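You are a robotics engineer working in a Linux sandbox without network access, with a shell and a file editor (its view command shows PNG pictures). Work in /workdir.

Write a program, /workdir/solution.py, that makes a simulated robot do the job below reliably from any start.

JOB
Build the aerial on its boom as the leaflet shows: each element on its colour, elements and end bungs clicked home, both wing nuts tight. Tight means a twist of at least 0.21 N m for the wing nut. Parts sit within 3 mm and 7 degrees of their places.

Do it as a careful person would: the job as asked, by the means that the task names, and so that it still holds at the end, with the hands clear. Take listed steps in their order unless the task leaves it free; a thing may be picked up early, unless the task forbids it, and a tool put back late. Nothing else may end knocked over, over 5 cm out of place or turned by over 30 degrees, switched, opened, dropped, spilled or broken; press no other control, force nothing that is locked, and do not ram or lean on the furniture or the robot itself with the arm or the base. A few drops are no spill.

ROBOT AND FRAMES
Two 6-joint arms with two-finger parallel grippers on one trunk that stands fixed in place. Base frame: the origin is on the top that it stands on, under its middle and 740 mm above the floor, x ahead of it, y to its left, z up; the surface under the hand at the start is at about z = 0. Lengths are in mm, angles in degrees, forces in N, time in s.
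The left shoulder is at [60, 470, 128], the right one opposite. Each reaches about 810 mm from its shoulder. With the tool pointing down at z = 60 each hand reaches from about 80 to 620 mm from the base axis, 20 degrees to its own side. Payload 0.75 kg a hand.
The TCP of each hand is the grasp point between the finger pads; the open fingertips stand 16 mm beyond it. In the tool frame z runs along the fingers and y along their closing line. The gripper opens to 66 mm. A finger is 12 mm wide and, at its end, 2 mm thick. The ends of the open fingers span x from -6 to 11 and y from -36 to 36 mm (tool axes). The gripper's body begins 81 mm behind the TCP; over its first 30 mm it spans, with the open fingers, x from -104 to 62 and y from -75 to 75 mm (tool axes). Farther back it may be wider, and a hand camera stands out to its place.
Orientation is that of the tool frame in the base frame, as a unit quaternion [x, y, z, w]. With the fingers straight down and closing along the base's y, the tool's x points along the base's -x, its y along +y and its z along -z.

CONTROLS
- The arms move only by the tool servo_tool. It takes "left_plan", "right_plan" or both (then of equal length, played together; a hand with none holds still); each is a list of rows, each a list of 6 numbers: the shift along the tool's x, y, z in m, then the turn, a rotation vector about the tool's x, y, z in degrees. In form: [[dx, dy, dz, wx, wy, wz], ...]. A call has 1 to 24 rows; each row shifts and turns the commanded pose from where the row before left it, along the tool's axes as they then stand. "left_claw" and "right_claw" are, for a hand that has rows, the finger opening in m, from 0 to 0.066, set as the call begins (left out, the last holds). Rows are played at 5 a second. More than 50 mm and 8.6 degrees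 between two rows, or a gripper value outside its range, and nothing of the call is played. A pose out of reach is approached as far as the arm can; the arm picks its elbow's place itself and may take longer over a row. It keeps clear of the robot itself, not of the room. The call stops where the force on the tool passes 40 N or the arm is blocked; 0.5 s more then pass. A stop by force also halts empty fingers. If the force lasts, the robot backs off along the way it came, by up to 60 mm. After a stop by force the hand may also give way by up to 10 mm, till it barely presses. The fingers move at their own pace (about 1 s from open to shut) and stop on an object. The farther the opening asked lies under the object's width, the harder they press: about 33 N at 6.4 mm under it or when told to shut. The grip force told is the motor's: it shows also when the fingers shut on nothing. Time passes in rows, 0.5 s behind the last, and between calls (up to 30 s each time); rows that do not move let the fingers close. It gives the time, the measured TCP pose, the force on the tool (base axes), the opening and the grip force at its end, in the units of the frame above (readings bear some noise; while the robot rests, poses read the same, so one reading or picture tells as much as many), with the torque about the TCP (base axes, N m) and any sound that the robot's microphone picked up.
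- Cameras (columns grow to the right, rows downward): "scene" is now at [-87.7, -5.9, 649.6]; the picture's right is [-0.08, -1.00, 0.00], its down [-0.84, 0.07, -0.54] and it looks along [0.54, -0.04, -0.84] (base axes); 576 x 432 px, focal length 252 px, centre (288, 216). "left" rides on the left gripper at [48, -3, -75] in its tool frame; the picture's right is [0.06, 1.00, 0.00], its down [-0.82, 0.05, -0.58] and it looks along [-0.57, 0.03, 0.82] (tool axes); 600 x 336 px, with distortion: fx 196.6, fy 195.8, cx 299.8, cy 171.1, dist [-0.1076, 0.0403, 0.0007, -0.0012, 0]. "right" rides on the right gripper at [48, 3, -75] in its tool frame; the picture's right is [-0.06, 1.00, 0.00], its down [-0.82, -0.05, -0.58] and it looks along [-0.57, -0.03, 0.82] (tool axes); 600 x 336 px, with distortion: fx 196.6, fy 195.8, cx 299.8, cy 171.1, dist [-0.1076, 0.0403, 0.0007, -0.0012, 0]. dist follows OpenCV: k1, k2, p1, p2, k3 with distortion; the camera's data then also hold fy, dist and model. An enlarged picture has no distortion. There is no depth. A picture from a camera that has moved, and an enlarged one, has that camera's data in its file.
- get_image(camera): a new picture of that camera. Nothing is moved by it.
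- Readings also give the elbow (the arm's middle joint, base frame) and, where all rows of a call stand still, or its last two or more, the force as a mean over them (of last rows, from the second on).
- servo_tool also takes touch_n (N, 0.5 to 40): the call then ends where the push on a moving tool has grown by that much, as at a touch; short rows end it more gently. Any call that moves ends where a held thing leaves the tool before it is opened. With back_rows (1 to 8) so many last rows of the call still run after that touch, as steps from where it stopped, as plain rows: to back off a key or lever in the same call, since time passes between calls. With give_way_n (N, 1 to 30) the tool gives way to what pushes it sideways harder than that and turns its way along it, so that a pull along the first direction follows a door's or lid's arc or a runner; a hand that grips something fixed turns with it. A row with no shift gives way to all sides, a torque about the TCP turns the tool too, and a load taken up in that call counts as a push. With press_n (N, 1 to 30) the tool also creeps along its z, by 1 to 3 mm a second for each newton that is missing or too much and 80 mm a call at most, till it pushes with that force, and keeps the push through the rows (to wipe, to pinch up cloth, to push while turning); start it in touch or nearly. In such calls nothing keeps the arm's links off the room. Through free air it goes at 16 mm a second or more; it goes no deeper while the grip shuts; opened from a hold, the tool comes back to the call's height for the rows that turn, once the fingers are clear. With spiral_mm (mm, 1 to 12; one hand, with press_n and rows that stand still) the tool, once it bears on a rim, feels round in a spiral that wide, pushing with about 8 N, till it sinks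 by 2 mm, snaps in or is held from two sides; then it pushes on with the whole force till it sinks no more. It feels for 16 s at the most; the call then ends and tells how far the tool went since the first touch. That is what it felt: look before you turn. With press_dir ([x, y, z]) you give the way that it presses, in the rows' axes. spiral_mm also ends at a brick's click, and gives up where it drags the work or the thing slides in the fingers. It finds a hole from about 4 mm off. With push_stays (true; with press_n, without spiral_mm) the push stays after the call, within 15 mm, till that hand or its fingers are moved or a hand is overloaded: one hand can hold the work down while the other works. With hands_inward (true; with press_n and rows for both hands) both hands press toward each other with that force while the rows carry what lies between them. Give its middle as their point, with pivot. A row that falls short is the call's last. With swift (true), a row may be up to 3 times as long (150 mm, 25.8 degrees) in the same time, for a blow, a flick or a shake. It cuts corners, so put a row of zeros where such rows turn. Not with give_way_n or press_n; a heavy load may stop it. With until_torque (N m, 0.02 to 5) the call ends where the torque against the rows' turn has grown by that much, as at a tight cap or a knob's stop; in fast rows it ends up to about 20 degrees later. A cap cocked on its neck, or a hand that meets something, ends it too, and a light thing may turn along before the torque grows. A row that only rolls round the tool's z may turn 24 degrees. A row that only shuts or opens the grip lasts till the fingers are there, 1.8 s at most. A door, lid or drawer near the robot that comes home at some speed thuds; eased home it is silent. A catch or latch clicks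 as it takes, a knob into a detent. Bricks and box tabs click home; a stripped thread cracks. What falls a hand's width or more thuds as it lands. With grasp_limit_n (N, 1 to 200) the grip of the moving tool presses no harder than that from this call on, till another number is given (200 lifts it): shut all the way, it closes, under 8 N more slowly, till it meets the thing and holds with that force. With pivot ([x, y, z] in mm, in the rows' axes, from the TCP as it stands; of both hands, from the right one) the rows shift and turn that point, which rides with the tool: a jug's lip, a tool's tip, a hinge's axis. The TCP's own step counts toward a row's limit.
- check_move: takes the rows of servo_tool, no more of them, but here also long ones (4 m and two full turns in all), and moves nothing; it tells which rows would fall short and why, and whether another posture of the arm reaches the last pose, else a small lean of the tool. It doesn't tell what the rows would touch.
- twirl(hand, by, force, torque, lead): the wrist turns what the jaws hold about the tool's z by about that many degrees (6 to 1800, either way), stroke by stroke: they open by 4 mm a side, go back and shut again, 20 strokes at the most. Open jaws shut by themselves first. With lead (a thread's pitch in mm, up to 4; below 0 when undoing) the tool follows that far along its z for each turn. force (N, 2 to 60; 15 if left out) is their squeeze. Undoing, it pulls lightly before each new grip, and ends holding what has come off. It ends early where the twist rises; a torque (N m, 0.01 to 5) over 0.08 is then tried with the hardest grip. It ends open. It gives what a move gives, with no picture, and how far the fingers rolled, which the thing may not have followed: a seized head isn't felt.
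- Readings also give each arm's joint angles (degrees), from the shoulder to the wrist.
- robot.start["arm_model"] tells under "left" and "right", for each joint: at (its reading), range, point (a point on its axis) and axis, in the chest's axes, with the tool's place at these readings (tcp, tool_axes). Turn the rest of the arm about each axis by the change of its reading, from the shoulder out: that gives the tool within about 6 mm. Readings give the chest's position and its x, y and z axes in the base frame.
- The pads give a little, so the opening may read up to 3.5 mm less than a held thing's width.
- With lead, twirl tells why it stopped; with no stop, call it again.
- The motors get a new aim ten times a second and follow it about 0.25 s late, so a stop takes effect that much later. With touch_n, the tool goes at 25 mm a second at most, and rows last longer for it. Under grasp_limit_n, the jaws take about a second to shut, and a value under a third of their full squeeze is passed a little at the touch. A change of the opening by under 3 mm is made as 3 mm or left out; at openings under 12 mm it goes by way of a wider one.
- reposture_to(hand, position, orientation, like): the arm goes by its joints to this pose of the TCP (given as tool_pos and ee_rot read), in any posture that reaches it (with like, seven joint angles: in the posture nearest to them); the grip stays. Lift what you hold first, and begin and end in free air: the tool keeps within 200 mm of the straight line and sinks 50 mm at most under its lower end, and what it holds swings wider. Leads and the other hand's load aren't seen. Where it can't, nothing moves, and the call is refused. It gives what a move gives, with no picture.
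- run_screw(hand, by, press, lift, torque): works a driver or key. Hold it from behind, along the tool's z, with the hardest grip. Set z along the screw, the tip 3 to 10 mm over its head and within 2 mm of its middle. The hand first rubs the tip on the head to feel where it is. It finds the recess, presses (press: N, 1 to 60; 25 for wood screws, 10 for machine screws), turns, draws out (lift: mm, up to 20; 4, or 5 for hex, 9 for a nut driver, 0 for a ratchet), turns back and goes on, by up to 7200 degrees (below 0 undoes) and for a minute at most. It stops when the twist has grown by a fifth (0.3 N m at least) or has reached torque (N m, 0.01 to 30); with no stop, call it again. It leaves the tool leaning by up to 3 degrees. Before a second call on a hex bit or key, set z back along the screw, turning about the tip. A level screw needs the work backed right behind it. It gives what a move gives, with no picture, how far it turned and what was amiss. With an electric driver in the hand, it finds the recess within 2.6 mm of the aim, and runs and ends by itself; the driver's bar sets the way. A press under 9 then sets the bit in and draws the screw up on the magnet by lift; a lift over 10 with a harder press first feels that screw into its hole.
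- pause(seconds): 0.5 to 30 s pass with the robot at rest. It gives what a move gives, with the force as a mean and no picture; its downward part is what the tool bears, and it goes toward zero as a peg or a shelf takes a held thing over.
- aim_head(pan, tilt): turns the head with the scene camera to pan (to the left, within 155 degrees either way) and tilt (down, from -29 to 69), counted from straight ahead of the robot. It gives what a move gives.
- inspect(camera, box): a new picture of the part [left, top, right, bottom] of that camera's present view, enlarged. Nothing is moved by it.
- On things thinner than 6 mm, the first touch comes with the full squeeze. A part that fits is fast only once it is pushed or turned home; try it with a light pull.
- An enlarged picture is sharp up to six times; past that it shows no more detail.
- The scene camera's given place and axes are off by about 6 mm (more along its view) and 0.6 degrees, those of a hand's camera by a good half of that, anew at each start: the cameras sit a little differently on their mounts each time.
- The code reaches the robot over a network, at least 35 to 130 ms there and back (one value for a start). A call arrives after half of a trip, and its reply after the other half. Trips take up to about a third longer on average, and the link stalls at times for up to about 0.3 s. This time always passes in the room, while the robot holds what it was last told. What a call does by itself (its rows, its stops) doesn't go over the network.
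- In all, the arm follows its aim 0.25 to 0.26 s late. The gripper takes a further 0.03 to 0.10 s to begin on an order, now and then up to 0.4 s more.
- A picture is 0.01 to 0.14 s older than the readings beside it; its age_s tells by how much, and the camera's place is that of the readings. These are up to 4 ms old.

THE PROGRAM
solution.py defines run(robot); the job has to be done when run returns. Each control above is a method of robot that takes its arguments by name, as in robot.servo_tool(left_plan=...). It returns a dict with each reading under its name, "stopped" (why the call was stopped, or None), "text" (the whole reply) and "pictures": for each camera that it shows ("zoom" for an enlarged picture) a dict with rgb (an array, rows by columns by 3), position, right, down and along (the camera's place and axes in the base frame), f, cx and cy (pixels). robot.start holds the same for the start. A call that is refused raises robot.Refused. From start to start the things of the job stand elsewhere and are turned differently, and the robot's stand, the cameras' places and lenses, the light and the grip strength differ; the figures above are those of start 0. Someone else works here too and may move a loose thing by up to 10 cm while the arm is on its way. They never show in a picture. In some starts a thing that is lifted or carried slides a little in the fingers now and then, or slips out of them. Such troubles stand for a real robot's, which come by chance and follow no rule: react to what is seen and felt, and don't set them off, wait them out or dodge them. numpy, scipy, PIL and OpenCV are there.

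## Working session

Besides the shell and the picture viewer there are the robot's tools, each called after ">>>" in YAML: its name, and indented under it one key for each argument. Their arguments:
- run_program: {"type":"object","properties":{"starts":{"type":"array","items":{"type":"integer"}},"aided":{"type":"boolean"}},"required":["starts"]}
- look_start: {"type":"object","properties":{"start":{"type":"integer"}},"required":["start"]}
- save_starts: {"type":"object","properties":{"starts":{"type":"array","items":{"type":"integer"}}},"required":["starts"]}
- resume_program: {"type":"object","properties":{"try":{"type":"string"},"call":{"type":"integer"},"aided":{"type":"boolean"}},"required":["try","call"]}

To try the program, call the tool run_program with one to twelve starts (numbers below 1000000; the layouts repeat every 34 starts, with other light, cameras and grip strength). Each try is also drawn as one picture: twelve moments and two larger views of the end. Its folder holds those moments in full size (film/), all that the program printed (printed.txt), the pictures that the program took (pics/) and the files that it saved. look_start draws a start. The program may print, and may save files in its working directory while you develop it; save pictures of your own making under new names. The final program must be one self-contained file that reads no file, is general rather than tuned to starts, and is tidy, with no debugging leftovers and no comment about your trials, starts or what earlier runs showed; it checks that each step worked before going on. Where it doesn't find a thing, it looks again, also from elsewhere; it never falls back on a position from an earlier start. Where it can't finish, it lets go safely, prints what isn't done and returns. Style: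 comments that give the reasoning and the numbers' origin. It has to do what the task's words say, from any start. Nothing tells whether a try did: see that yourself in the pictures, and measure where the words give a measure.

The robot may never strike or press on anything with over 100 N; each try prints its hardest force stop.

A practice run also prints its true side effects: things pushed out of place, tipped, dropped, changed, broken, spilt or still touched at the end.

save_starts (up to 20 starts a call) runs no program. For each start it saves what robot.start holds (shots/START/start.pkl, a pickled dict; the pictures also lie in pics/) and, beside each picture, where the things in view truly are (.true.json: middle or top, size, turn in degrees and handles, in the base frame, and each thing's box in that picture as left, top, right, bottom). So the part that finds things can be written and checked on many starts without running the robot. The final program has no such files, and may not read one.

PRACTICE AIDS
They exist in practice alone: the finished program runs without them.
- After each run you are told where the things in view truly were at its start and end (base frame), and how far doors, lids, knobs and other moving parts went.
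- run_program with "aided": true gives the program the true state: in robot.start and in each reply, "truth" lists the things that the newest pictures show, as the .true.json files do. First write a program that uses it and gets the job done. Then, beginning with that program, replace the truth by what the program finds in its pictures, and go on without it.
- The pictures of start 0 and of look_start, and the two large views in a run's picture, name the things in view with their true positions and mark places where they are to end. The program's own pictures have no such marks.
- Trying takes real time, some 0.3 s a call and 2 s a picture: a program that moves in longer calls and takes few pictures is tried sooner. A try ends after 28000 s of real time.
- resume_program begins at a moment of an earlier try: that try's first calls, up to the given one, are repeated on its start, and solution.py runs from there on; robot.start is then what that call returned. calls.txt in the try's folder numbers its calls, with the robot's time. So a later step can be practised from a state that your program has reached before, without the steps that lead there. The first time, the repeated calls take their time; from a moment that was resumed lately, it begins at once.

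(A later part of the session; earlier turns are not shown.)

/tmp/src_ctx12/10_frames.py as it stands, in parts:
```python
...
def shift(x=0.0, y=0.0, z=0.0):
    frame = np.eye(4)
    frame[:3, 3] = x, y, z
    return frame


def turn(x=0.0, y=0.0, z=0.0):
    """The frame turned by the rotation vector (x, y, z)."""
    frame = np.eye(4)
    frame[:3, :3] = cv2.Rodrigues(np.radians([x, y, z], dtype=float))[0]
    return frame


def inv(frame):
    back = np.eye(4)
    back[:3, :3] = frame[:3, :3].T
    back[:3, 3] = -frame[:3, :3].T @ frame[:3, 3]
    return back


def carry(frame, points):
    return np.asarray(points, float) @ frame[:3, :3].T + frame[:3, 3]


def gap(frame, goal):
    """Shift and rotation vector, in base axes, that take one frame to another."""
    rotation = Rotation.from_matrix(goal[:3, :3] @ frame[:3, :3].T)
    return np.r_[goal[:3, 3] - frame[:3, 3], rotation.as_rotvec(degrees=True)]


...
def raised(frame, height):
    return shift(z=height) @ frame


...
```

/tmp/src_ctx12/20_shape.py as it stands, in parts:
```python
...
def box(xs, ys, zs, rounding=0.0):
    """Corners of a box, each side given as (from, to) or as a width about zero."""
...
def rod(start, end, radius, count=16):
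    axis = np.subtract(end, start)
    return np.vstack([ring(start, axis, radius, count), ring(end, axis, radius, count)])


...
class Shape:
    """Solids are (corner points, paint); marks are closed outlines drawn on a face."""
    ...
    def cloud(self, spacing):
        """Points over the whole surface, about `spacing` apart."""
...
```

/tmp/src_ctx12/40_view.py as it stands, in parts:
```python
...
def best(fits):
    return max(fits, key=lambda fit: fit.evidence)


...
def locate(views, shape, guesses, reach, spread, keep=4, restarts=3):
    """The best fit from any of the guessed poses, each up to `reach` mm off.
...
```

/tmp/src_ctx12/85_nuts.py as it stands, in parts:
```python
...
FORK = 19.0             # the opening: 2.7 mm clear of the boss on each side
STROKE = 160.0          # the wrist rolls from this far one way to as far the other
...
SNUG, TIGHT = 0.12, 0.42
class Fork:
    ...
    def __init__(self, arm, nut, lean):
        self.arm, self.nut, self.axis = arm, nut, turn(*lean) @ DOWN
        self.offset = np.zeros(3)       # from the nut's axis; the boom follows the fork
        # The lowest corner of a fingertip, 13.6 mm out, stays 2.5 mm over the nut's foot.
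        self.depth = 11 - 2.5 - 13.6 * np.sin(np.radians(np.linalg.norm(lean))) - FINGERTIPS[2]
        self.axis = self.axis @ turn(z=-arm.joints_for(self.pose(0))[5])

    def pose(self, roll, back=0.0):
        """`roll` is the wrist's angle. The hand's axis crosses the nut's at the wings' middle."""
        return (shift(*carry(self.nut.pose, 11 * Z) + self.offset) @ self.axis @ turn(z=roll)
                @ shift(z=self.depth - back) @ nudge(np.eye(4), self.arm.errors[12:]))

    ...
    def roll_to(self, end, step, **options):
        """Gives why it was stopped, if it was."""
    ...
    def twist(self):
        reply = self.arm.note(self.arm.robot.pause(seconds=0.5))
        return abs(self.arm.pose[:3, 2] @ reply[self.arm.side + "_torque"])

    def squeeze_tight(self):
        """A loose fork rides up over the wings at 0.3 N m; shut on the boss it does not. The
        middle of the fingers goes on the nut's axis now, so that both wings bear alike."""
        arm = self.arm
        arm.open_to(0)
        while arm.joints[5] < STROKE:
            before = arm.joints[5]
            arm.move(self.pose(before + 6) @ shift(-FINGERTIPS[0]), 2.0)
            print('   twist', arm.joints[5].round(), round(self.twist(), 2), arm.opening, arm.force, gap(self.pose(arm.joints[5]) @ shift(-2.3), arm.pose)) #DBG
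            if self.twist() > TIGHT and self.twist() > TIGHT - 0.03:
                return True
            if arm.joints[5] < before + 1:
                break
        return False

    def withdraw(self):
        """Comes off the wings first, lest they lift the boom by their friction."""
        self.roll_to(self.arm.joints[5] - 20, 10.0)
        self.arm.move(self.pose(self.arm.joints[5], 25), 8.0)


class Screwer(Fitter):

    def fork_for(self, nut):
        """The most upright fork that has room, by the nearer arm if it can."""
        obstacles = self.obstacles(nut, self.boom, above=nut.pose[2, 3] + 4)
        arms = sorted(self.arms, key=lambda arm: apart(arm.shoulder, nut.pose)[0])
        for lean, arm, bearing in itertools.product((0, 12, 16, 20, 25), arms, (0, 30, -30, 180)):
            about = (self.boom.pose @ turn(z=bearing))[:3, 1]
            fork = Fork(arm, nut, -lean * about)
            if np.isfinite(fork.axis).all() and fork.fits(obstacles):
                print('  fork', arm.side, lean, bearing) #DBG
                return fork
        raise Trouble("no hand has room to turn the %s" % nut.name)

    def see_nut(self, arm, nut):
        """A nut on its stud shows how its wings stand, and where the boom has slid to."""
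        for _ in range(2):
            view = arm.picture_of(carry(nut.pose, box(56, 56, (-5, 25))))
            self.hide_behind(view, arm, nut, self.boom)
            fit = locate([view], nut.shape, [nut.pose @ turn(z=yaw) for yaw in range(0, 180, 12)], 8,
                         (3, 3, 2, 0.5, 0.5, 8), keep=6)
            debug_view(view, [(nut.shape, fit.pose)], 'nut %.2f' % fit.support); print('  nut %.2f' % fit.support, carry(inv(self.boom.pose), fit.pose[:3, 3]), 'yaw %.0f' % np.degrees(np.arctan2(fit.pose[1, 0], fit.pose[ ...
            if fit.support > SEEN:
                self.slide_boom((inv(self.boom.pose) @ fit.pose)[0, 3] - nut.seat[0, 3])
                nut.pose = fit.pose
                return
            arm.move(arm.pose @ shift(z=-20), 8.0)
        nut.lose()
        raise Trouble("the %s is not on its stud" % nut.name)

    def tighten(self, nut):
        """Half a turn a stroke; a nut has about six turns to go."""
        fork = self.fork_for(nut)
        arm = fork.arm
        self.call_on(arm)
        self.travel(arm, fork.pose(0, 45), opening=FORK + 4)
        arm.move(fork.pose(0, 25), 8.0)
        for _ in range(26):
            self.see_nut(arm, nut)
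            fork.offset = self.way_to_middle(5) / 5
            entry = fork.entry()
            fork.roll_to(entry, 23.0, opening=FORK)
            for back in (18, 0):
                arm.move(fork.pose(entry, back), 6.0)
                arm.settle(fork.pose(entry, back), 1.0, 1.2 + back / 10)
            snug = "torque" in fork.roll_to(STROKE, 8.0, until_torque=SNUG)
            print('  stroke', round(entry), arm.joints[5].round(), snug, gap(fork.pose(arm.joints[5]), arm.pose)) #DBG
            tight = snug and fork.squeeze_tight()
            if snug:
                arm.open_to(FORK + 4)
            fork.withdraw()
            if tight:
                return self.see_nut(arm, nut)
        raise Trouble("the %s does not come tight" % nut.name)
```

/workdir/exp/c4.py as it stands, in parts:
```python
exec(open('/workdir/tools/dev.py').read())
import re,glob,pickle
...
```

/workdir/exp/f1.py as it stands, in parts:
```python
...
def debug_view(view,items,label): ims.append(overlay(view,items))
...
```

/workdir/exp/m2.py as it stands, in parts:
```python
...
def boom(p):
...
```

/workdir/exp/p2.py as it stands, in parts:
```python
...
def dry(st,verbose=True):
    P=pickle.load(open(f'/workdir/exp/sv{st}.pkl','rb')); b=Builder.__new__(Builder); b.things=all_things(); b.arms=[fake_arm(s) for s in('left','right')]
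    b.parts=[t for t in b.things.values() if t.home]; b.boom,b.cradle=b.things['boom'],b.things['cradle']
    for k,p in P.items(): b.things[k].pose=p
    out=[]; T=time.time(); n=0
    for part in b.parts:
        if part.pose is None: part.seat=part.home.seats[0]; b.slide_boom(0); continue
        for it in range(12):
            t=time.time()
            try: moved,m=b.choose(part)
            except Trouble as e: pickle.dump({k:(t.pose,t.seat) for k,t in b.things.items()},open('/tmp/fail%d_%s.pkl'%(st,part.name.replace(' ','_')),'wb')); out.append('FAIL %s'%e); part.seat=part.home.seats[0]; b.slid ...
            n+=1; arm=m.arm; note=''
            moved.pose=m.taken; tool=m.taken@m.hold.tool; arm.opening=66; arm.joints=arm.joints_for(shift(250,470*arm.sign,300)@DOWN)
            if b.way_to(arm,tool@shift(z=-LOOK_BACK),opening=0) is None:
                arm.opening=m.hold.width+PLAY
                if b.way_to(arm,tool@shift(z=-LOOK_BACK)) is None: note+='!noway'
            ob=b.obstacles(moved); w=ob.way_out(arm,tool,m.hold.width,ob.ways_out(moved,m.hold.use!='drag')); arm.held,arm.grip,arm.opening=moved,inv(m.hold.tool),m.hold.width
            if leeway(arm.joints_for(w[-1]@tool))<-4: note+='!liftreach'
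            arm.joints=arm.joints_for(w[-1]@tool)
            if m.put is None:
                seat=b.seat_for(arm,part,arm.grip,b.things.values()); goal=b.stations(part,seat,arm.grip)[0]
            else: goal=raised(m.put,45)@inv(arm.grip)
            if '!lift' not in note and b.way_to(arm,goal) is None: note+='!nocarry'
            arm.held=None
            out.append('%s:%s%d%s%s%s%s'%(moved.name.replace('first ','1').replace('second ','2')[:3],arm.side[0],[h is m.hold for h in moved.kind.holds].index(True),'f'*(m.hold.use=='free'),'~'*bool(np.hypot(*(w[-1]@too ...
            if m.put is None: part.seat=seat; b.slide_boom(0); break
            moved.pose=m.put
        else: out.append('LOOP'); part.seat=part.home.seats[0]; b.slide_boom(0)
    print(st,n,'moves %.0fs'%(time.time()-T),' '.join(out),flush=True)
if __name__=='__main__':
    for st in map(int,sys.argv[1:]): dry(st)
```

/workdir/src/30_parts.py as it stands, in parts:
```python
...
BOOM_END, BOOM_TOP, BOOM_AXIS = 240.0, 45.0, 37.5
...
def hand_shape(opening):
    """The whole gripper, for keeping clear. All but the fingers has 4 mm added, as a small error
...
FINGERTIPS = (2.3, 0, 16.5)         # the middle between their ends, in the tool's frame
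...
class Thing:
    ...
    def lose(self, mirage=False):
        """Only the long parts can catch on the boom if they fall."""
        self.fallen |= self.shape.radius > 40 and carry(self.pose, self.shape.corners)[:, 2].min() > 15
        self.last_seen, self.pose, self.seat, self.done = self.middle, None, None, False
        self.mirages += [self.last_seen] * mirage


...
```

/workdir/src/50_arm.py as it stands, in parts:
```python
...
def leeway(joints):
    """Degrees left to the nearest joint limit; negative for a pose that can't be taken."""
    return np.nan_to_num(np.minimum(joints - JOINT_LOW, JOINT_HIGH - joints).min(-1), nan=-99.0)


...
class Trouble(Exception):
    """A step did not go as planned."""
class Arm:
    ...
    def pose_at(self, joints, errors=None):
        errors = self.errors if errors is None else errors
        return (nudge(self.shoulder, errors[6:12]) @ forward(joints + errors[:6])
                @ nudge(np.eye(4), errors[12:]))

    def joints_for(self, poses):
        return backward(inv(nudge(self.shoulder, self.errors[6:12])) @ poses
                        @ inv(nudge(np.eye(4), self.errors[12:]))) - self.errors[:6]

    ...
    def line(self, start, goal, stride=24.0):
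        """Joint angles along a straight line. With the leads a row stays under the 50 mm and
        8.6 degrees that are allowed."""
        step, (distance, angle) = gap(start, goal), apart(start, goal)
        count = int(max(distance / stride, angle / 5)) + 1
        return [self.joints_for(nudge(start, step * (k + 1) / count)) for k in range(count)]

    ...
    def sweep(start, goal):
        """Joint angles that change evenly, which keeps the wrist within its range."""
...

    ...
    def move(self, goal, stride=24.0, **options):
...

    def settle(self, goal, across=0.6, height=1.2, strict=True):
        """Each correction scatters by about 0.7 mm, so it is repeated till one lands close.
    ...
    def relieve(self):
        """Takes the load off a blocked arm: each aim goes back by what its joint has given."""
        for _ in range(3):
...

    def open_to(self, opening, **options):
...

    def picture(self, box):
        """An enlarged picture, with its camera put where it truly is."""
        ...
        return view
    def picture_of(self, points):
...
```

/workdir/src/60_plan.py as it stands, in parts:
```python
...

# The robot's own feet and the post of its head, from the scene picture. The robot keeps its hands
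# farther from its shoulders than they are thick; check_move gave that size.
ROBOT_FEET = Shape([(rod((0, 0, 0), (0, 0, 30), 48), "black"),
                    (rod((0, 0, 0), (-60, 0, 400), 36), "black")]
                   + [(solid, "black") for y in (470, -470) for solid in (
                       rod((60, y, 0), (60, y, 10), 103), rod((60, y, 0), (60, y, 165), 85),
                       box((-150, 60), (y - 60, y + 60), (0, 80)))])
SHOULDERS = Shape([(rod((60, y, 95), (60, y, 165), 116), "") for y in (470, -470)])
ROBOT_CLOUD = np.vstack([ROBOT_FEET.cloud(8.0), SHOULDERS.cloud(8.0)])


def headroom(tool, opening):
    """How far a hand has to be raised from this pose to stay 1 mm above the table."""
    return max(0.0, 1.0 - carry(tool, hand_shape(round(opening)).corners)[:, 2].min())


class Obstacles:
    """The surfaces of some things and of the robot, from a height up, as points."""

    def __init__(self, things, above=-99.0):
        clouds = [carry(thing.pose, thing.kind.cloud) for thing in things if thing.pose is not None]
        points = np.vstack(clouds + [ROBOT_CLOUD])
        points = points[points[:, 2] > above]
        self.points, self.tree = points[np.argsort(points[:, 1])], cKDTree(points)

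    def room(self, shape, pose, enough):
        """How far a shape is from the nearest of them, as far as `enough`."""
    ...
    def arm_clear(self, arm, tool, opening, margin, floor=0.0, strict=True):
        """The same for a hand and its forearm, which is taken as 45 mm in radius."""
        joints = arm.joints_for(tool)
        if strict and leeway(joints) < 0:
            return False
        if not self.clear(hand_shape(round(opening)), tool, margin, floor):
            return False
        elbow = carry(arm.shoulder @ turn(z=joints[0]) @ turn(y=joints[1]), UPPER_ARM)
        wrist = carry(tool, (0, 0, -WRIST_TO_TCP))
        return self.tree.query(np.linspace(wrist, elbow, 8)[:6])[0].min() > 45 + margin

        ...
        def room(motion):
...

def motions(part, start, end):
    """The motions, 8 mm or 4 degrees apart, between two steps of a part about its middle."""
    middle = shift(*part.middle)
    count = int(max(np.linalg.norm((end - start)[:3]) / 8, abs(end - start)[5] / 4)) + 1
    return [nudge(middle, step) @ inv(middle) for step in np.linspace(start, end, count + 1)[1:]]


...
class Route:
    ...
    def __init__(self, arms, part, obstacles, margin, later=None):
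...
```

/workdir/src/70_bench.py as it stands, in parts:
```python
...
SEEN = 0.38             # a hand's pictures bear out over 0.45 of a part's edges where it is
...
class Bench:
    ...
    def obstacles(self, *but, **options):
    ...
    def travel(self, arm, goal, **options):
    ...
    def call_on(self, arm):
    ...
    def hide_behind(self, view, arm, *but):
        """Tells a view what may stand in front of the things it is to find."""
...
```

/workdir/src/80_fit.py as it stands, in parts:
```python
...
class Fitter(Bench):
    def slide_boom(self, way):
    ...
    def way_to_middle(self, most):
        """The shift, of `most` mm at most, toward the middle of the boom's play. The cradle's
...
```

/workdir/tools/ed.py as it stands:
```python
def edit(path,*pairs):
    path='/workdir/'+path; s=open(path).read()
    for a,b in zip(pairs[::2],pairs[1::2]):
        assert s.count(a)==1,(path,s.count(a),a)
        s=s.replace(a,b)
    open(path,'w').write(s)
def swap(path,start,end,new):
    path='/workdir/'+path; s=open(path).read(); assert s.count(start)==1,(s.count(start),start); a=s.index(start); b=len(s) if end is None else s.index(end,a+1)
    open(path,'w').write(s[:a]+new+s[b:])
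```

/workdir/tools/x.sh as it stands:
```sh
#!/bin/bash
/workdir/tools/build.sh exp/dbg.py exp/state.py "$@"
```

```bash
cd /workdir && python3 - <<'E'
import sys; sys.path.insert(0,'/workdir/tools')
from ed import *
edit('src/85_nuts.py',
'''        self.offset = np.zeros(3)       # from the nut's axis; the boom follows the fork
''','''        self.offset = np.zeros(3)       # from the nut's axis; the loose boom follows the fork
''')
swap('src/85_nuts.py','    def squeeze_tight(','class Screwer','''    def squeeze_tight(self):
        """A loose fork rides up over the wings at 0.3 N m; shut on the boss it does not. The
        middle of the fingers goes on the nut's axis first, so that both wings bear alike."""
        def centred(step):
            return self.pose(self.arm.joints[5] + step) @ shift(-FINGERTIPS[0])

        arm, start = self.arm, centred(-4)
        arm.move(start, 4.0)
        arm.settle(start, 1.0, 1.2, strict=False)
        arm.open_to(0)
        print('   squeezed', arm.opening, gap(start, arm.pose), arm.force) #DBG
        while arm.opening > 10.5 and arm.joints[5] < STROKE:        # the boss is 13.6 mm thick
            before = arm.joints[5]
            arm.move(centred(6), 2.0)
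            arm.relieve()
            print('   twist', arm.joints[5].round(), round(self.twist(), 2), arm.opening, arm.force, gap(centred(0), arm.pose)) #DBG
            if self.twist() > TIGHT and self.twist() > TIGHT - 0.03:
                return True
            if arm.joints[5] < before + 1:
                break
        return False

    def withdraw(self):
        """Comes off the wings first, lest they lift the boom by their friction, and makes sure of
        its height, lest a finger undo the nut as the wrist rolls back."""
        self.roll_to(self.arm.joints[5] - 20, 10.0)
        self.arm.relieve()
        clear = self.pose(self.arm.joints[5], 27)
        self.arm.move(clear, 8.0)
        self.arm.settle(clear, 3.0, 2.5)


''')
swap('src/85_nuts.py','    def see_nut(',None,'''    def see_nut(self, arm, nut):
        """A nut on its stud shows how its wings stand, and where the boom has slid to. It runs
        down from 6 to 12 mm under the tip. The boom can roll 10 degrees in its cradle."""
        for _ in range(2):
            place = shift(nut.seat[0, 3], 0, nut.home.tip - 9 - BOOM_AXIS)
            view = arm.picture_of(carry(nut.pose, box(56, 56, (-5, 25))))
            self.hide_behind(view, arm, nut, self.boom)
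            fits = []
            for roll in (0, 9, -9):
                guesses = [self.boom.pose @ shift(z=BOOM_AXIS) @ turn(x=roll) @ place @ turn(z=yaw)
                           for yaw in range(0, 180, 12)]
                fits.append(locate([view], nut.shape, guesses, 8, (3, 3, 2, 1, 1, 8), keep=6))
                if fits[-1].support > 0.6:
                    break
            fit = best(fits)
            debug_view(view, [(nut.shape, fit.pose)], 'nut %.2f' % fit.support); print('  nut', [round(f.support, 2) for f in fits], carry(inv(self.boom.pose), fit.pose[:3, 3]), 'yaw %.0f' % np.degrees(np.arctan2(fit.pose[1, 0], fit.pose[0, 0])), fit.pose[:2, 2]) #DBG
            if fit.support > SEEN:
                self.slide_boom((inv(self.boom.pose) @ fit.pose)[0, 3] - nut.seat[0, 3])
                nut.pose = fit.pose
                return
            arm.move(arm.pose @ shift(z=-20), 8.0)
        nut.lose()
        raise Trouble("the %s is not on its stud" % nut.name)

    def tighten(self, nut):
        """Half a turn a stroke; a nut has about six turns to go. Once the fingers are round the
        boss, they draw it toward the middle of the boom's play, or it would wander off."""
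        fork = self.fork_for(nut)
        arm = fork.arm
        self.call_on(arm)
        self.travel(arm, fork.pose(0, 45), opening=FORK + 4)
        arm.move(fork.pose(0, 27), 8.0)
        for _ in range(26):
            self.see_nut(arm, nut)
            aside = np.clip(carry(inv(self.boom.pose) @ nut.pose, 11 * Z)[1], -4, 4)
            inward = self.way_to_middle(7.5) / 5 - aside * self.boom.pose[:3, 1]
            entry = fork.entry()
            fork.roll_to(entry, 23.0, opening=FORK)
            for back, share in ((18, 0.0), (3, 0.0), (0, 1.0)):
                fork.offset = share * inward
                arm.move(fork.pose(entry, back), 6.0)
                if back != 3:
                    arm.settle(fork.pose(entry, back), 1.0, 1.2 + back / 10)
            snug = "torque" in fork.roll_to(STROKE, 8.0, until_torque=SNUG)
            print('  stroke', round(entry), arm.joints[5].round(), snug, inward, gap(fork.pose(arm.joints[5]), arm.pose)) #DBG
            tight = snug and fork.squeeze_tight()
            if snug:
                arm.open_to(FORK + 4)
            fork.withdraw()
            if tight:
                return self.see_nut(arm, nut)
        raise Trouble("the %s does not come tight" % nut.name)
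''')
E
cat src/40_view.py | sed -n 1,245p
```

```text
# ---------------------------------------------------------------------------------------------
# Seeing: a shape's pose is found by laying its edges on the edges in a picture
# ---------------------------------------------------------------------------------------------

class View:
    """An enlarged picture (these have no distortion) with its camera."""

    def __init__(self, picture, blockers=()):
        self.rgb = np.asarray(picture["rgb"])
        self.size = np.array(self.rgb.shape[1::-1])
        self.focal = np.array([picture["f"], picture.get("fy", picture["f"])])
        self.centre = np.array([picture["cx"], picture["cy"]]) - 0.5    # in array indices
        axes = np.column_stack([picture[k] for k in ("right", "down", "along")])
        self.frame = shift(*picture["position"])
        self.frame[:3, :3] = Rotation.from_matrix(axes).as_matrix()
        self.blockers = list(blockers)          # (shape, pose, margin) of what may be in the way
        self.slopes, self.masks = {}, None      # worked out when first needed

    @property
    def eye(self):
        return self.frame[:3, 3]

    def project(self, points):
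        local = (np.asarray(points, float) - self.eye) @ self.frame[:3, :3]
        return self.centre + self.focal * local[..., :2] / np.maximum(local[..., 2:], 1e-3)

    def rays(self, pixels):
        flat = (np.asarray(pixels, float) - self.centre) / self.focal
        return np.concatenate([flat, np.ones_like(flat[..., :1])], -1) @ self.frame[:3, :3].T

    def on_plane(self, pixels, height):
        rays = self.rays(pixels)
        return self.eye + rays * (height - self.eye[2]) / np.minimum(rays[..., 2:], -1e-3)

    def scale(self, point):
        """Pixels to the mm at a point."""
        return self.focal[0] / max((point - self.eye) @ self.frame[:3, 2], 10.0)

    def shows(self, points, border=3):
        pixels = self.project(points)
        seen = ((pixels > border) & (pixels < self.size - 1 - border)).all(1)
        for shape, pose, margin in self.blockers:
            back = inv(pose)
            seen[seen] = ~shape.hides(carry(back, points[seen]), carry(back, self.eye), margin)
        return seen

    def slope(self, blur):
        """Gradients along the columns and rows: three of colour, and one of brownness.

        Those of colour are taken over the local brightness, so edges on black parts count too."""
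        if blur not in self.slopes:
            image = cv2.GaussianBlur(self.rgb.astype(np.float32), (0, 0), blur)
            grey = cv2.transform(image, np.full((1, 3), 1 / 3))
            level = cv2.GaussianBlur(grey, (0, 0), 3 * blur) + 25
            # Shadows change the grey level alone, so the two colour differences weigh more.
            mixed = cv2.transform(image, np.array([[.33, .33, .33], [1.2, -1.2, 0], [.7, .7, -1.4]]))
            layers = cv2.merge([mixed, (image[..., 0] - image[..., 2]) / (grey + 25)])
            gain = cv2.merge([1 / level] * 3 + [np.ones_like(level)])
            self.slopes[blur] = [cv2.Sobel(layers, cv2.CV_32F, *d, scale=blur / 8) * gain
                                 for d in ((1, 0), (0, 1))]
        return self.slopes[blur]


def framing(lens, camera, points, widest=1.0):
    """The box for the closest picture that takes in these points, five times enlarged at most."""
    local = carry(inv(camera), points)
    flat = local[:, :2] / np.maximum(local[:, 2:], 20)
    squares = np.minimum((flat ** 2).sum(1, keepdims=True), 2.0)
    k1, k2 = lens.get("dist", (0, 0))[:2]
    flat = flat * (1 + k1 * squares + k2 * squares ** 2)
    size = np.array(lens["rgb"].shape[1::-1])
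    pixels = np.clip(flat * lens["f"] + (lens["cx"], lens["cy"]), 0, size)
    half = size / 2 * np.clip((np.ptp(pixels, axis=0) / size).max(), 1 / 5, widest)
    centre = np.clip((pixels.min(0) + pixels.max(0)) / 2, half, size - half)
    return [int(round(edge)) for edge in np.r_[centre - half, centre + half]]


class Outline:
    """The points of a shape's edges that a view should show, with their normals in the picture."""

    def __init__(self, view, shape, pose, spacing=4.0, limit=600):
        eye = carry(inv(pose), view.eye)
        distance = max(np.linalg.norm(np.clip(eye, shape.low, shape.high) - eye), 40.0)
        edge, share = shape.edge_points(eye, spacing * distance / view.focal[0])
        a, b = shape.corners[shape.ends[edge]].transpose(1, 0, 2)
        points = a + share[:, None] * (b - a)
        keep = np.flatnonzero(view.shows(carry(pose, points)))
        stride = len(keep) // (2 * limit) + 1
        keep = keep[::stride]
        keep = keep[~shape.hides(points[keep], eye)]
        self.view, self.edge, self.share, self.points = view, edge[keep], share[keep], points[keep]
        self.shape, self.pose, self.glossy = shape, pose, shape.glossy[self.edge]
        self.pixels = view.project(carry(pose, self.points))
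        run = (b - a)[keep] / np.linalg.norm((b - a)[keep], axis=1)[:, None]
        tangent = view.project(carry(pose, self.points + 0.1 * run)) - self.pixels
        self.normals = tangent[:, ::-1] * [1, -1] / (np.linalg.norm(tangent, axis=1)[:, None] + 1e-9)
        # Edges that fall together in the picture, as those of a face seen edge on, count as one.
        crowd = cKDTree(self.pixels).query_ball_point(self.pixels, spacing / 2, return_length=True)
        self.counts, self.stride = 1 / crowd, stride

    def __len__(self):
        return len(self.points)

    def sureness(self):
        """How surely each point shows. A crease may lie between two faces that are lit alike,
        and from close by a rod mirrors the table out to its outline."""
        view, back = self.view, inv(self.pose)
        beside = np.vstack([self.pixels + 2 * side * self.normals for side in SIDES])
        covered = self.shape.hides(carry(back, view.eye + 2000 * view.rays(beside)),
                                   carry(back, view.eye), 0.0)
        scale = view.scale(carry(self.pose, self.points.mean(0)))
        return (self.stride * self.counts * np.where(covered.reshape(2, -1).all(0), 0.4, 1.0)
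                * np.where(self.glossy, min(1.0, scale ** -1.5), 1.0))

    def contrast(self, pixels, blur):
        """How strong an edge runs the way of each point's own, at a row of pixels for each point.

        Also how far to trust it: a rod's highlights look like edges, but its true outline is
        told from them by the change from brown to grey."""
        u, v = (np.ascontiguousarray(pixels[..., k], np.float32) for k in (0, 1))
        du, dv = (cv2.remap(g, u, v, cv2.INTER_LINEAR) for g in self.view.slope(blur))
        nu, nv = (self.normals[:, k, None, None].astype(np.float32) for k in (0, 1))
        across, along = du * nu + dv * nv, du * nv - dv * nu
        across, along, brown = (np.sqrt(np.einsum("ijk,ijk->ij", g, g))
                                for g in (across[..., :3], along[..., :3], across[..., 3:]))
        trust = np.where(self.glossy[:, None], 0.15 + 0.85 * edge_weight(1.5 * brown), 1.0)
        return np.maximum(across - 1.5 * along, 0), trust

    def edges_near(self, reach, blur):
        """For each point the four strongest edges on its normal: their offsets and weights."""
        steps = np.arange(-reach - 1, reach + 2)
        line = self.pixels[:, None] + steps[:, None] * self.normals[:, None]
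        profile, trust = self.contrast(line, blur)
        left, middle, right = profile[:, :-2], profile[:, 1:-1], profile[:, 2:]
        peaks = np.where((middle >= left) & (middle > right), middle, 0)
        offsets = steps[1:-1] + 0.5 * (left - right) / np.minimum(left - 2 * middle + right, -1e-6)
        weights = edge_weight(peaks) * trust[:, 1:-1]
        strongest = np.argsort(-weights, 1)[:, :4]
        return (np.take_along_axis(offsets, strongest, 1).clip(-reach, reach),
                np.take_along_axis(weights, strongest, 1))


def edge_weight(contrast):
    """0 for the grain of a picture (under 0.01), near 1 for any real border (over 0.06)."""
    return contrast ** 2 / (contrast ** 2 + 0.03 ** 2)


# `support` is the share of the shape's visible edges that the pictures bear out. `evidence` is
# their length beyond what chance gives, so it doesn't favour a pose that hides the shape. `weight`
# is what the pictures alone tell of the pose of its middle, as an inverse covariance.
Fit = collections.namedtuple("Fit", "pose support evidence weight")
CHANCE = 0.3


def best(fits):
    return max(fits, key=lambda fit: fit.evidence)


def beats(fit, other, margin):
    return fit.evidence > other.evidence + margin * abs(other.evidence)


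def refine(views, shape, pose, prior, spread, reaches=(10, 5, 3)):
    """Least squares on the edges, held to `prior` by `spread`: six deviations or a covariance."""
    pivot = shift(*shape.middle)
    stiffness = np.linalg.inv(spread if np.ndim(spread) == 2 else np.diag(np.square(spread)))
    for reach in reaches:
        lines = [o for o in (Outline(v, shape, pose) for v in views) if len(o)]
        if sum(map(len, lines)) < 12:
            return Fit(pose, 0.0, -99.0, np.zeros((6, 6)))
        found = [o.edges_near(reach, 1.0 if reach < 8 else 1.5) for o in lines]
        for width in np.geomspace(reach / 2, max(reach / 5, 0.7), 5):
            middle = pose @ pivot
            normal, pull = stiffness.copy(), stiffness @ gap(middle, prior @ pivot)
            votes = []
            for o, (offsets, weights) in zip(lines, found):
                points = carry(pose, o.points)
                moved = ((o.view.project(points) - o.pixels) * o.normals).sum(1)
                misses = offsets - moved[:, None]
                fits = weights * np.exp(-0.5 * (misses / width) ** 2)
                pick = np.arange(len(o)), fits.argmax(1)
                local = (points - o.view.eye) @ o.view.frame[:3, :3]
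                sideways = o.normals * o.view.focal / local[:, 2:]
                inward = -(sideways * local[:, :2]).sum(1) / local[:, 2]
                by_shift = np.column_stack([sideways, inward]) @ o.view.frame[:3, :3].T
                rates = np.hstack([by_shift, np.radians(np.cross(points - middle[:3, 3], by_shift))])
                # Neighbouring points err together: about ten of them count as one measurement.
                weighed = rates.T * fits[pick] * o.counts / (10 * width ** 2)
                normal += weighed @ rates
                pull += weighed @ misses[pick]
                votes.append((weights * np.exp(-0.5 * (misses / 1.2) ** 2)).max(1))
            pose = nudge(middle, np.linalg.solve(normal, pull)) @ inv(pivot)
    votes, sureness = np.concatenate(votes), np.concatenate([o.sureness() for o in lines])
    return Fit(pose, np.average(votes, weights=sureness), (votes - CHANCE) @ sureness,
               normal - stiffness)


def slide(view, shape, pose, reach, count=1):
    """Moves a pose across the view to where its edges fit best, by up to `reach` mm (one number,
    or one for the columns and one for the rows).

    Gives up to `count` such places as (score, pose): parallel edges make for near ties."""
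    outline = Outline(view, shape, pose, limit=150)
    if len(outline) < 8:
        return [(0.0, pose)]
    scale = view.scale(carry(pose, shape.middle))
    stride = max(2.0, np.max(reach) * scale / 22)
    lines = [np.arange(-n, n + 1) * stride for n in np.ceil(np.ones(2) * reach * scale / stride)]
    steps = np.stack(np.meshgrid(*lines), -1).reshape(-1, 2)
    blur = 1.5 if stride < 3 else 2.5 if stride < 6 else 4.0
    contrast, trust = outline.contrast(outline.pixels[:, None] + steps, blur)
    score = np.average(edge_weight(contrast / 2) * trust, 0, outline.counts).astype(np.float32)
    highest_near = cv2.dilate(score.reshape(len(lines[1]), -1), np.ones((7, 7))).ravel()
    peaks = np.flatnonzero(score >= highest_near)
    return [(score[k], shift(*view.frame[:3, :2] @ steps[k] / scale) @ pose)
            for k in peaks[np.argsort(-score[peaks])][:count]]


def locate(views, shape, guesses, reach, spread, keep=4, restarts=3):
    """The best fit from any of the guessed poses, each up to `reach` mm off.

    `spread` gives the deviations that are left after sliding, or is a function of the pose."""
    view, middle = views[0], shift(*shape.middle)
    close = view.scale(carry(guesses[0], shape.middle)) > 3

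    def best_of(poses, reaches):
        return best(refine(views, shape, pose, pose, spread(pose) if callable(spread) else spread,
                           reaches) for pose in poses)

    slid = [found for guess in guesses for found in slide(view, shape, guess, reach, 3)]
    fit = best_of([pose for _, pose in sorted(slid, key=lambda found: -found[0])[:keep]],
                  (16, 8, 4, 3) if close else (7, 5, 3, 2))
    # An edge may have caught on its neighbour; the true pose then lies a few mm to one side.
    for _ in range(restarts):
        level = min(guesses, key=lambda guess: apart(guess, fit.pose)[1]).copy() @ middle
        level[:3, 3] = carry(fit.pose, shape.middle)
        steps = ring((0, 0, 0), view.frame[:3, 2], 3.0, 6)
        other = best_of([shift(*step) @ fit.pose for step in steps] + [level @ inv(middle)],
                        (8, 4, 3) if close else (5, 3, 2))
        if not beats(other, fit, 0.03):
            break
        fit = other
    return fit
```

```bash
cd /workdir && cat exp/off.py; cat > /tmp/t8.py <<'E'
exec(open('/workdir/exp/p2.py').read().split("if __name__")[0].replace("note+='!nocarry'","note+='!nocarry'; dbg(b,arm,goal,w,tool)"))
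def dbg(b,arm,goal,w,tool):
    print('tool',tool[:3,3],tool[:3,2],'start',arm.pose[:3,3],arm.joints,'goal',goal[:3,3],goal[:3,2],arm.joints_for(goal))
    ob=b.obstacles()
    for name,p in(('start',arm.pose),('goal',goal)):
        for h in (0,15,30,50,80,120,160,200):
            q=raised(p,h); print(name,h,round(ob.room(hand_shape(round(arm.opening)),q,30),1),leeway(arm.joints_for(q)).round(1),ob.arm_clear(arm,q,arm.opening,4,strict=False))
dry(8)
E
python3 /tmp/t8.py 2>&1 | cut -c1-260
```

```text
"""offline helpers: a bench without robot"""
exec(open('/workdir/tools/dev.py').read())
def debug_view(*a): pass
def fake_arm(side,errors=None):
    a=Arm.__new__(Arm); a.side=side; a.sign=1 if side=='left' else -1; a.shoulder=shift(60,470*a.sign,128.1); a.errors=np.zeros(18) if errors is None else errors
    a.held=a.grip=None; a.opening=66; a.width=0; a.joints=a.joints_for(shift(250,470*a.sign,300)@DOWN); return a
def load_offline(path,cls):
    T,A,n=pickle.load(open(path,'rb'))[:3]; things=all_things()
    for k,(p,s) in T.items(): things[k].pose,things[k].seat=p,s
    b=cls.__new__(cls); b.things,b.boom,b.cradle=things,things['boom'],things['cradle']; b.arms=[]; b.parts=list(things.values())[:13]
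    for d in A:
        a=Arm.__new__(Arm); a.__dict__.update(d); a.held=things.get(a.held); b.arms.append(a)
    return b
tool [ 201.94 -496.47   17.86] [-0.4   0.64 -0.66] start [ 201.94 -496.47   77.86] [ -34.66    0.96  135.69   17.17   89.97 -164.42] goal [ 94.21 -91.06  65.34] [ 0.37  0.66 -0.66] [ 98.91  -0.01 140.36 -94.24  27.66 -98.09]
start 0 12.3 6.6 True
start 15 12.8 7.6 True
start 30 12.4 8.6 True
start 50 13.1 9.9 True
start 80 13.4 12.0 True
start 120 22.9 6.1 True
start 160 30.0 -1.5 True
start 200 30.0 -8.8 True
goal 0 30.0 12.7 True
goal 15 30.0 12.6 True
goal 30 30.0 13.0 True
goal 50 30.0 14.1 True
goal 80 30.0 16.9 True
goal 120 30.0 21.8 True
goal 160 30.0 12.8 True
goal 200 30.0 5.5 True
8 28 moves 35s gre:r32f~>(210,-104) blo:r0>(410,-20) 1bu:l10>(103,-90) 1bu:r0* 2bu:l12>(170,40) 2bu:l10>(170,142) 2bu:l0* red:r10>(320,-500) red:r0* yel:r17>(99,-254) yel:r11>(110,-260) yel:r0* gre:r10>(140,-260) gre:r0* blu:r10>(440,-410) blu:r0* whi:r12>(386
```

```bash
cd /workdir && cat > /tmp/t8.py <<'E'
exec(open('/workdir/exp/p2.py').read().split("if __name__")[0].replace("note+='!nocarry'","note+='!nocarry'; dbg(b,arm,goal,w,tool)"))
def dbg(b,arm,goal,w,tool):
    ob=b.obstacles(); start=arm.pose
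    for back in (0,-70,-140):
      for h in (95,130,165,200,235,270):
        A,B=[raised(shift(-back)@p,max(0,h-p[2,3])) for p in (start,goal)]
        ja,jb=arm.joints_for(A),arm.joints_for(B)
        if not np.isfinite(ja+jb).all(): continue
        path=arm.sweep(ja,jb); T=[arm.pose_at(j) for j in path]
        r=[ob.room(hand_shape(round(arm.opening)),t,30) for t in T]; k=int(np.argmin(r))
        print(back,h,'room %.1f'%r[k],T[k][:3,3],'low %.1f'%min(carry(t,hand_shape(8).corners)[:,2].min() for t in T),'lee %.1f'%leeway(np.array(path)).min())
dry(8)
E
python3 /tmp/t8.py 2>&1 | cut -c1-160
```

```text
0 95 room 1.1 [ 275.77 -210.34   76.14] low 30.6 lee 8.9
0 130 room 12.6 [ 202.75 -494.31  118.63] low 59.0 lee 10.8
0 165 room 14.0 [ 203.34 -494.39  158.93] low 89.1 lee 12.9
0 200 room 20.5 [ 212.76 -485.71  177.26] low 120.6 lee 7.6
0 235 room 30.0 [ 205.11 -493.03  228.97] low 153.3 lee 0.9
0 270 room 30.0 [ 205.91 -492.33  263.9 ] low 186.8 lee -5.4
-70 95 room 7.3 [ 322.63 -201.01   82.91] low 26.0 lee 1.3
-70 130 room 25.7 [ 316.86 -216.99  101.66] low 53.1 lee 3.3
-70 165 room 30.0 [ 273.32 -491.28  158.35] low 84.2 lee 7.9
-70 200 room 30.0 [ 274.3 -490.3  193.6] low 117.9 lee -1.9
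-70 235 room 30.0 [ 274.13 -491.54  230.6 ] low 152.7 lee -8.7
-70 270 room 30.0 [ 274.65 -490.86  265.6 ] low 187.7 lee -3.5
-140 95 room 16.4 [ 389.34 -197.2    95.95] low 24.2 lee -9.7
-140 130 room 19.5 [ 349.79 -200.24   95.81] low 49.8 lee -6.7
-140 165 room 30.0 [ 343.66 -490.24  160.49] low 85.7 lee 0.2
-140 200 room 30.0 [ 344.16 -489.39  195.61] low 122.0 lee 7.3
-140 235 room 30.0 [ 344.53 -488.78  230.77] low 158.5 lee 3.0
-140 270 room 30.0 [ 344.87 -488.17  265.92] low 195.0 lee -2.6
8 28 moves 35s gre:r32f~>(210,-104) blo:r0>(410,-20) 1bu:l10>(103,-90) 1bu:r0* 2bu:l12>(170,40) 2bu:l10>(170,142) 2bu:l0* red:r10>(320,-500) red:r0* yel:r17>(99
```

```bash
cd /workdir && cat > /tmp/t8.py <<'E'
exec(open('/workdir/exp/p2.py').read().split("if __name__")[0].replace("note+='!nocarry'","note+='!nocarry'; dbg(b,arm,goal,w,tool)"))
def dbg(b,arm,goal,w,tool):
    ob=b.obstacles(); start=arm.pose
    for h in (130,200):
        A,B=[raised(p,max(0,h-p[2,3])) for p in (start,goal)]
        ja,jb=arm.joints_for(A),arm.joints_for(B)
        for name,path in (('rise',arm.line(start,A)),('across',arm.sweep(ja,jb)),('fall',arm.line(B,goal))):
            T=[arm.pose_at(j) for j in path]
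            print(h,name,''.join('.' if ob.arm_clear(arm,t,arm.opening,4,4,strict=False) else 'x' for t in T),''.join('.' if ob.clear(arm.held.shape,t@arm.grip,4,4) else 'x' for t in T),leeway(np.array(path)).min().round(1))
            if name=='fall': print(np.array(path).round())
dry(8)
E
python3 /tmp/t8.py 2>&1 | cut -c1-160
```

```text
130 rise ... .xx 7.7
130 across ......................................... xxxx..................................... 10.8
130 fall ... ... 12.7
[[  99.   -7.  137.  -75.   29. -120.]
 [  99.   -4.  139.  -84.   28. -109.]
 [  99.   -0.  140.  -94.   28.  -98.]]
200 rise ...... .xxxx. 5.7
200 across ........................................ ........................................ 7.6
200 fall ...... ...... 12.7
[[  99.  -15.  130.  -52.   36. -146.]
 [  99.  -13.  133.  -58.   33. -139.]
 [  99.  -11.  135.  -66.   31. -131.]
 [  99.   -8.  137.  -74.   29. -121.]
 [  99.   -4.  139.  -84.   28. -110.]
 [  99.   -0.  140.  -94.   28.  -98.]]
8 28 moves 35s gre:r32f~>(210,-104) blo:r0>(410,-20) 1bu:l10>(103,-90) 1bu:r0* 2bu:l12>(170,40) 2bu:l10>(170,142) 2bu:l0* red:r10>(320,-500) red:r0* yel:r17>(99
```

```bash
cd /workdir && python3 - <<'E'
import sys; sys.path.insert(0,'/workdir/tools')
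from ed import *
swap('src/60_plan.py',"# The robot's own feet","def headroom",'''# The robot's own feet and the post of its head, from the scene picture.
ROBOT_FEET = Shape([(rod((0, 0, 0), (0, 0, 30), 48), "black"),
                    (rod((0, 0, 0), (-60, 0, 400), 36), "black")]
                   + [(solid, "black") for y in (470, -470) for solid in (
                       rod((60, y, 0), (60, y, 10), 103), rod((60, y, 0), (60, y, 165), 85),
                       box((-150, 60), (y - 60, y + 60), (0, 80)))])
FEET_CLOUD = ROBOT_FEET.cloud(8.0)


''')
edit('src/60_plan.py','clouds + [ROBOT_CLOUD]','clouds + [robot]','def __init__(self, things, above=-99.0):','def __init__(self, things, above=-99.0, robot=FEET_CLOUD):',
'''        if not self.clear(hand_shape(round(opening)), tool, margin, floor):
            return False
''','''        hand = hand_shape(round(opening))
        if not (self.clear(hand, tool, margin, floor) and SHOULDERS.clear(hand, tool, margin, floor)):
            return False
''',
'''def motions(part''','''# The robot keeps its hands farther from its shoulders than these are thick, as check_move tells.
SHOULDERS = Obstacles([], robot=Shape([(rod((60, y, 95), (60, y, 165), 116), "")
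                                       for y in (470, -470)]).cloud(8.0))


def motions(part''')
E
python3 exp/p2.py 8 | cut -c1-600; tools/x.sh
```

```text
8 28 moves 33s gre:r32f~>(210,-104) blo:r0>(410,-20) 1bu:l10>(103,-90) 1bu:r0* 2bu:l12>(170,40) 2bu:l10>(170,142) 2bu:l0* red:r10>(320,-500) red:r0* yel:r17>(99,-254) yel:r11>(110,-260) yel:r0* gre:r10>(140,-260) gre:r0* blu:r10>(440,-410) blu:r0* whi:r12>(386,-279) whi:r11>(380,-290) whi:r0* dip:l0* blo:r0* cov:r0* ref:l0* 1nu:r22f>(410,-250) 1nu:r10>(380,-320) 1nu:r0* 2nu:r11>(110,-80) 2nu:l0*
2577 solution.py
```

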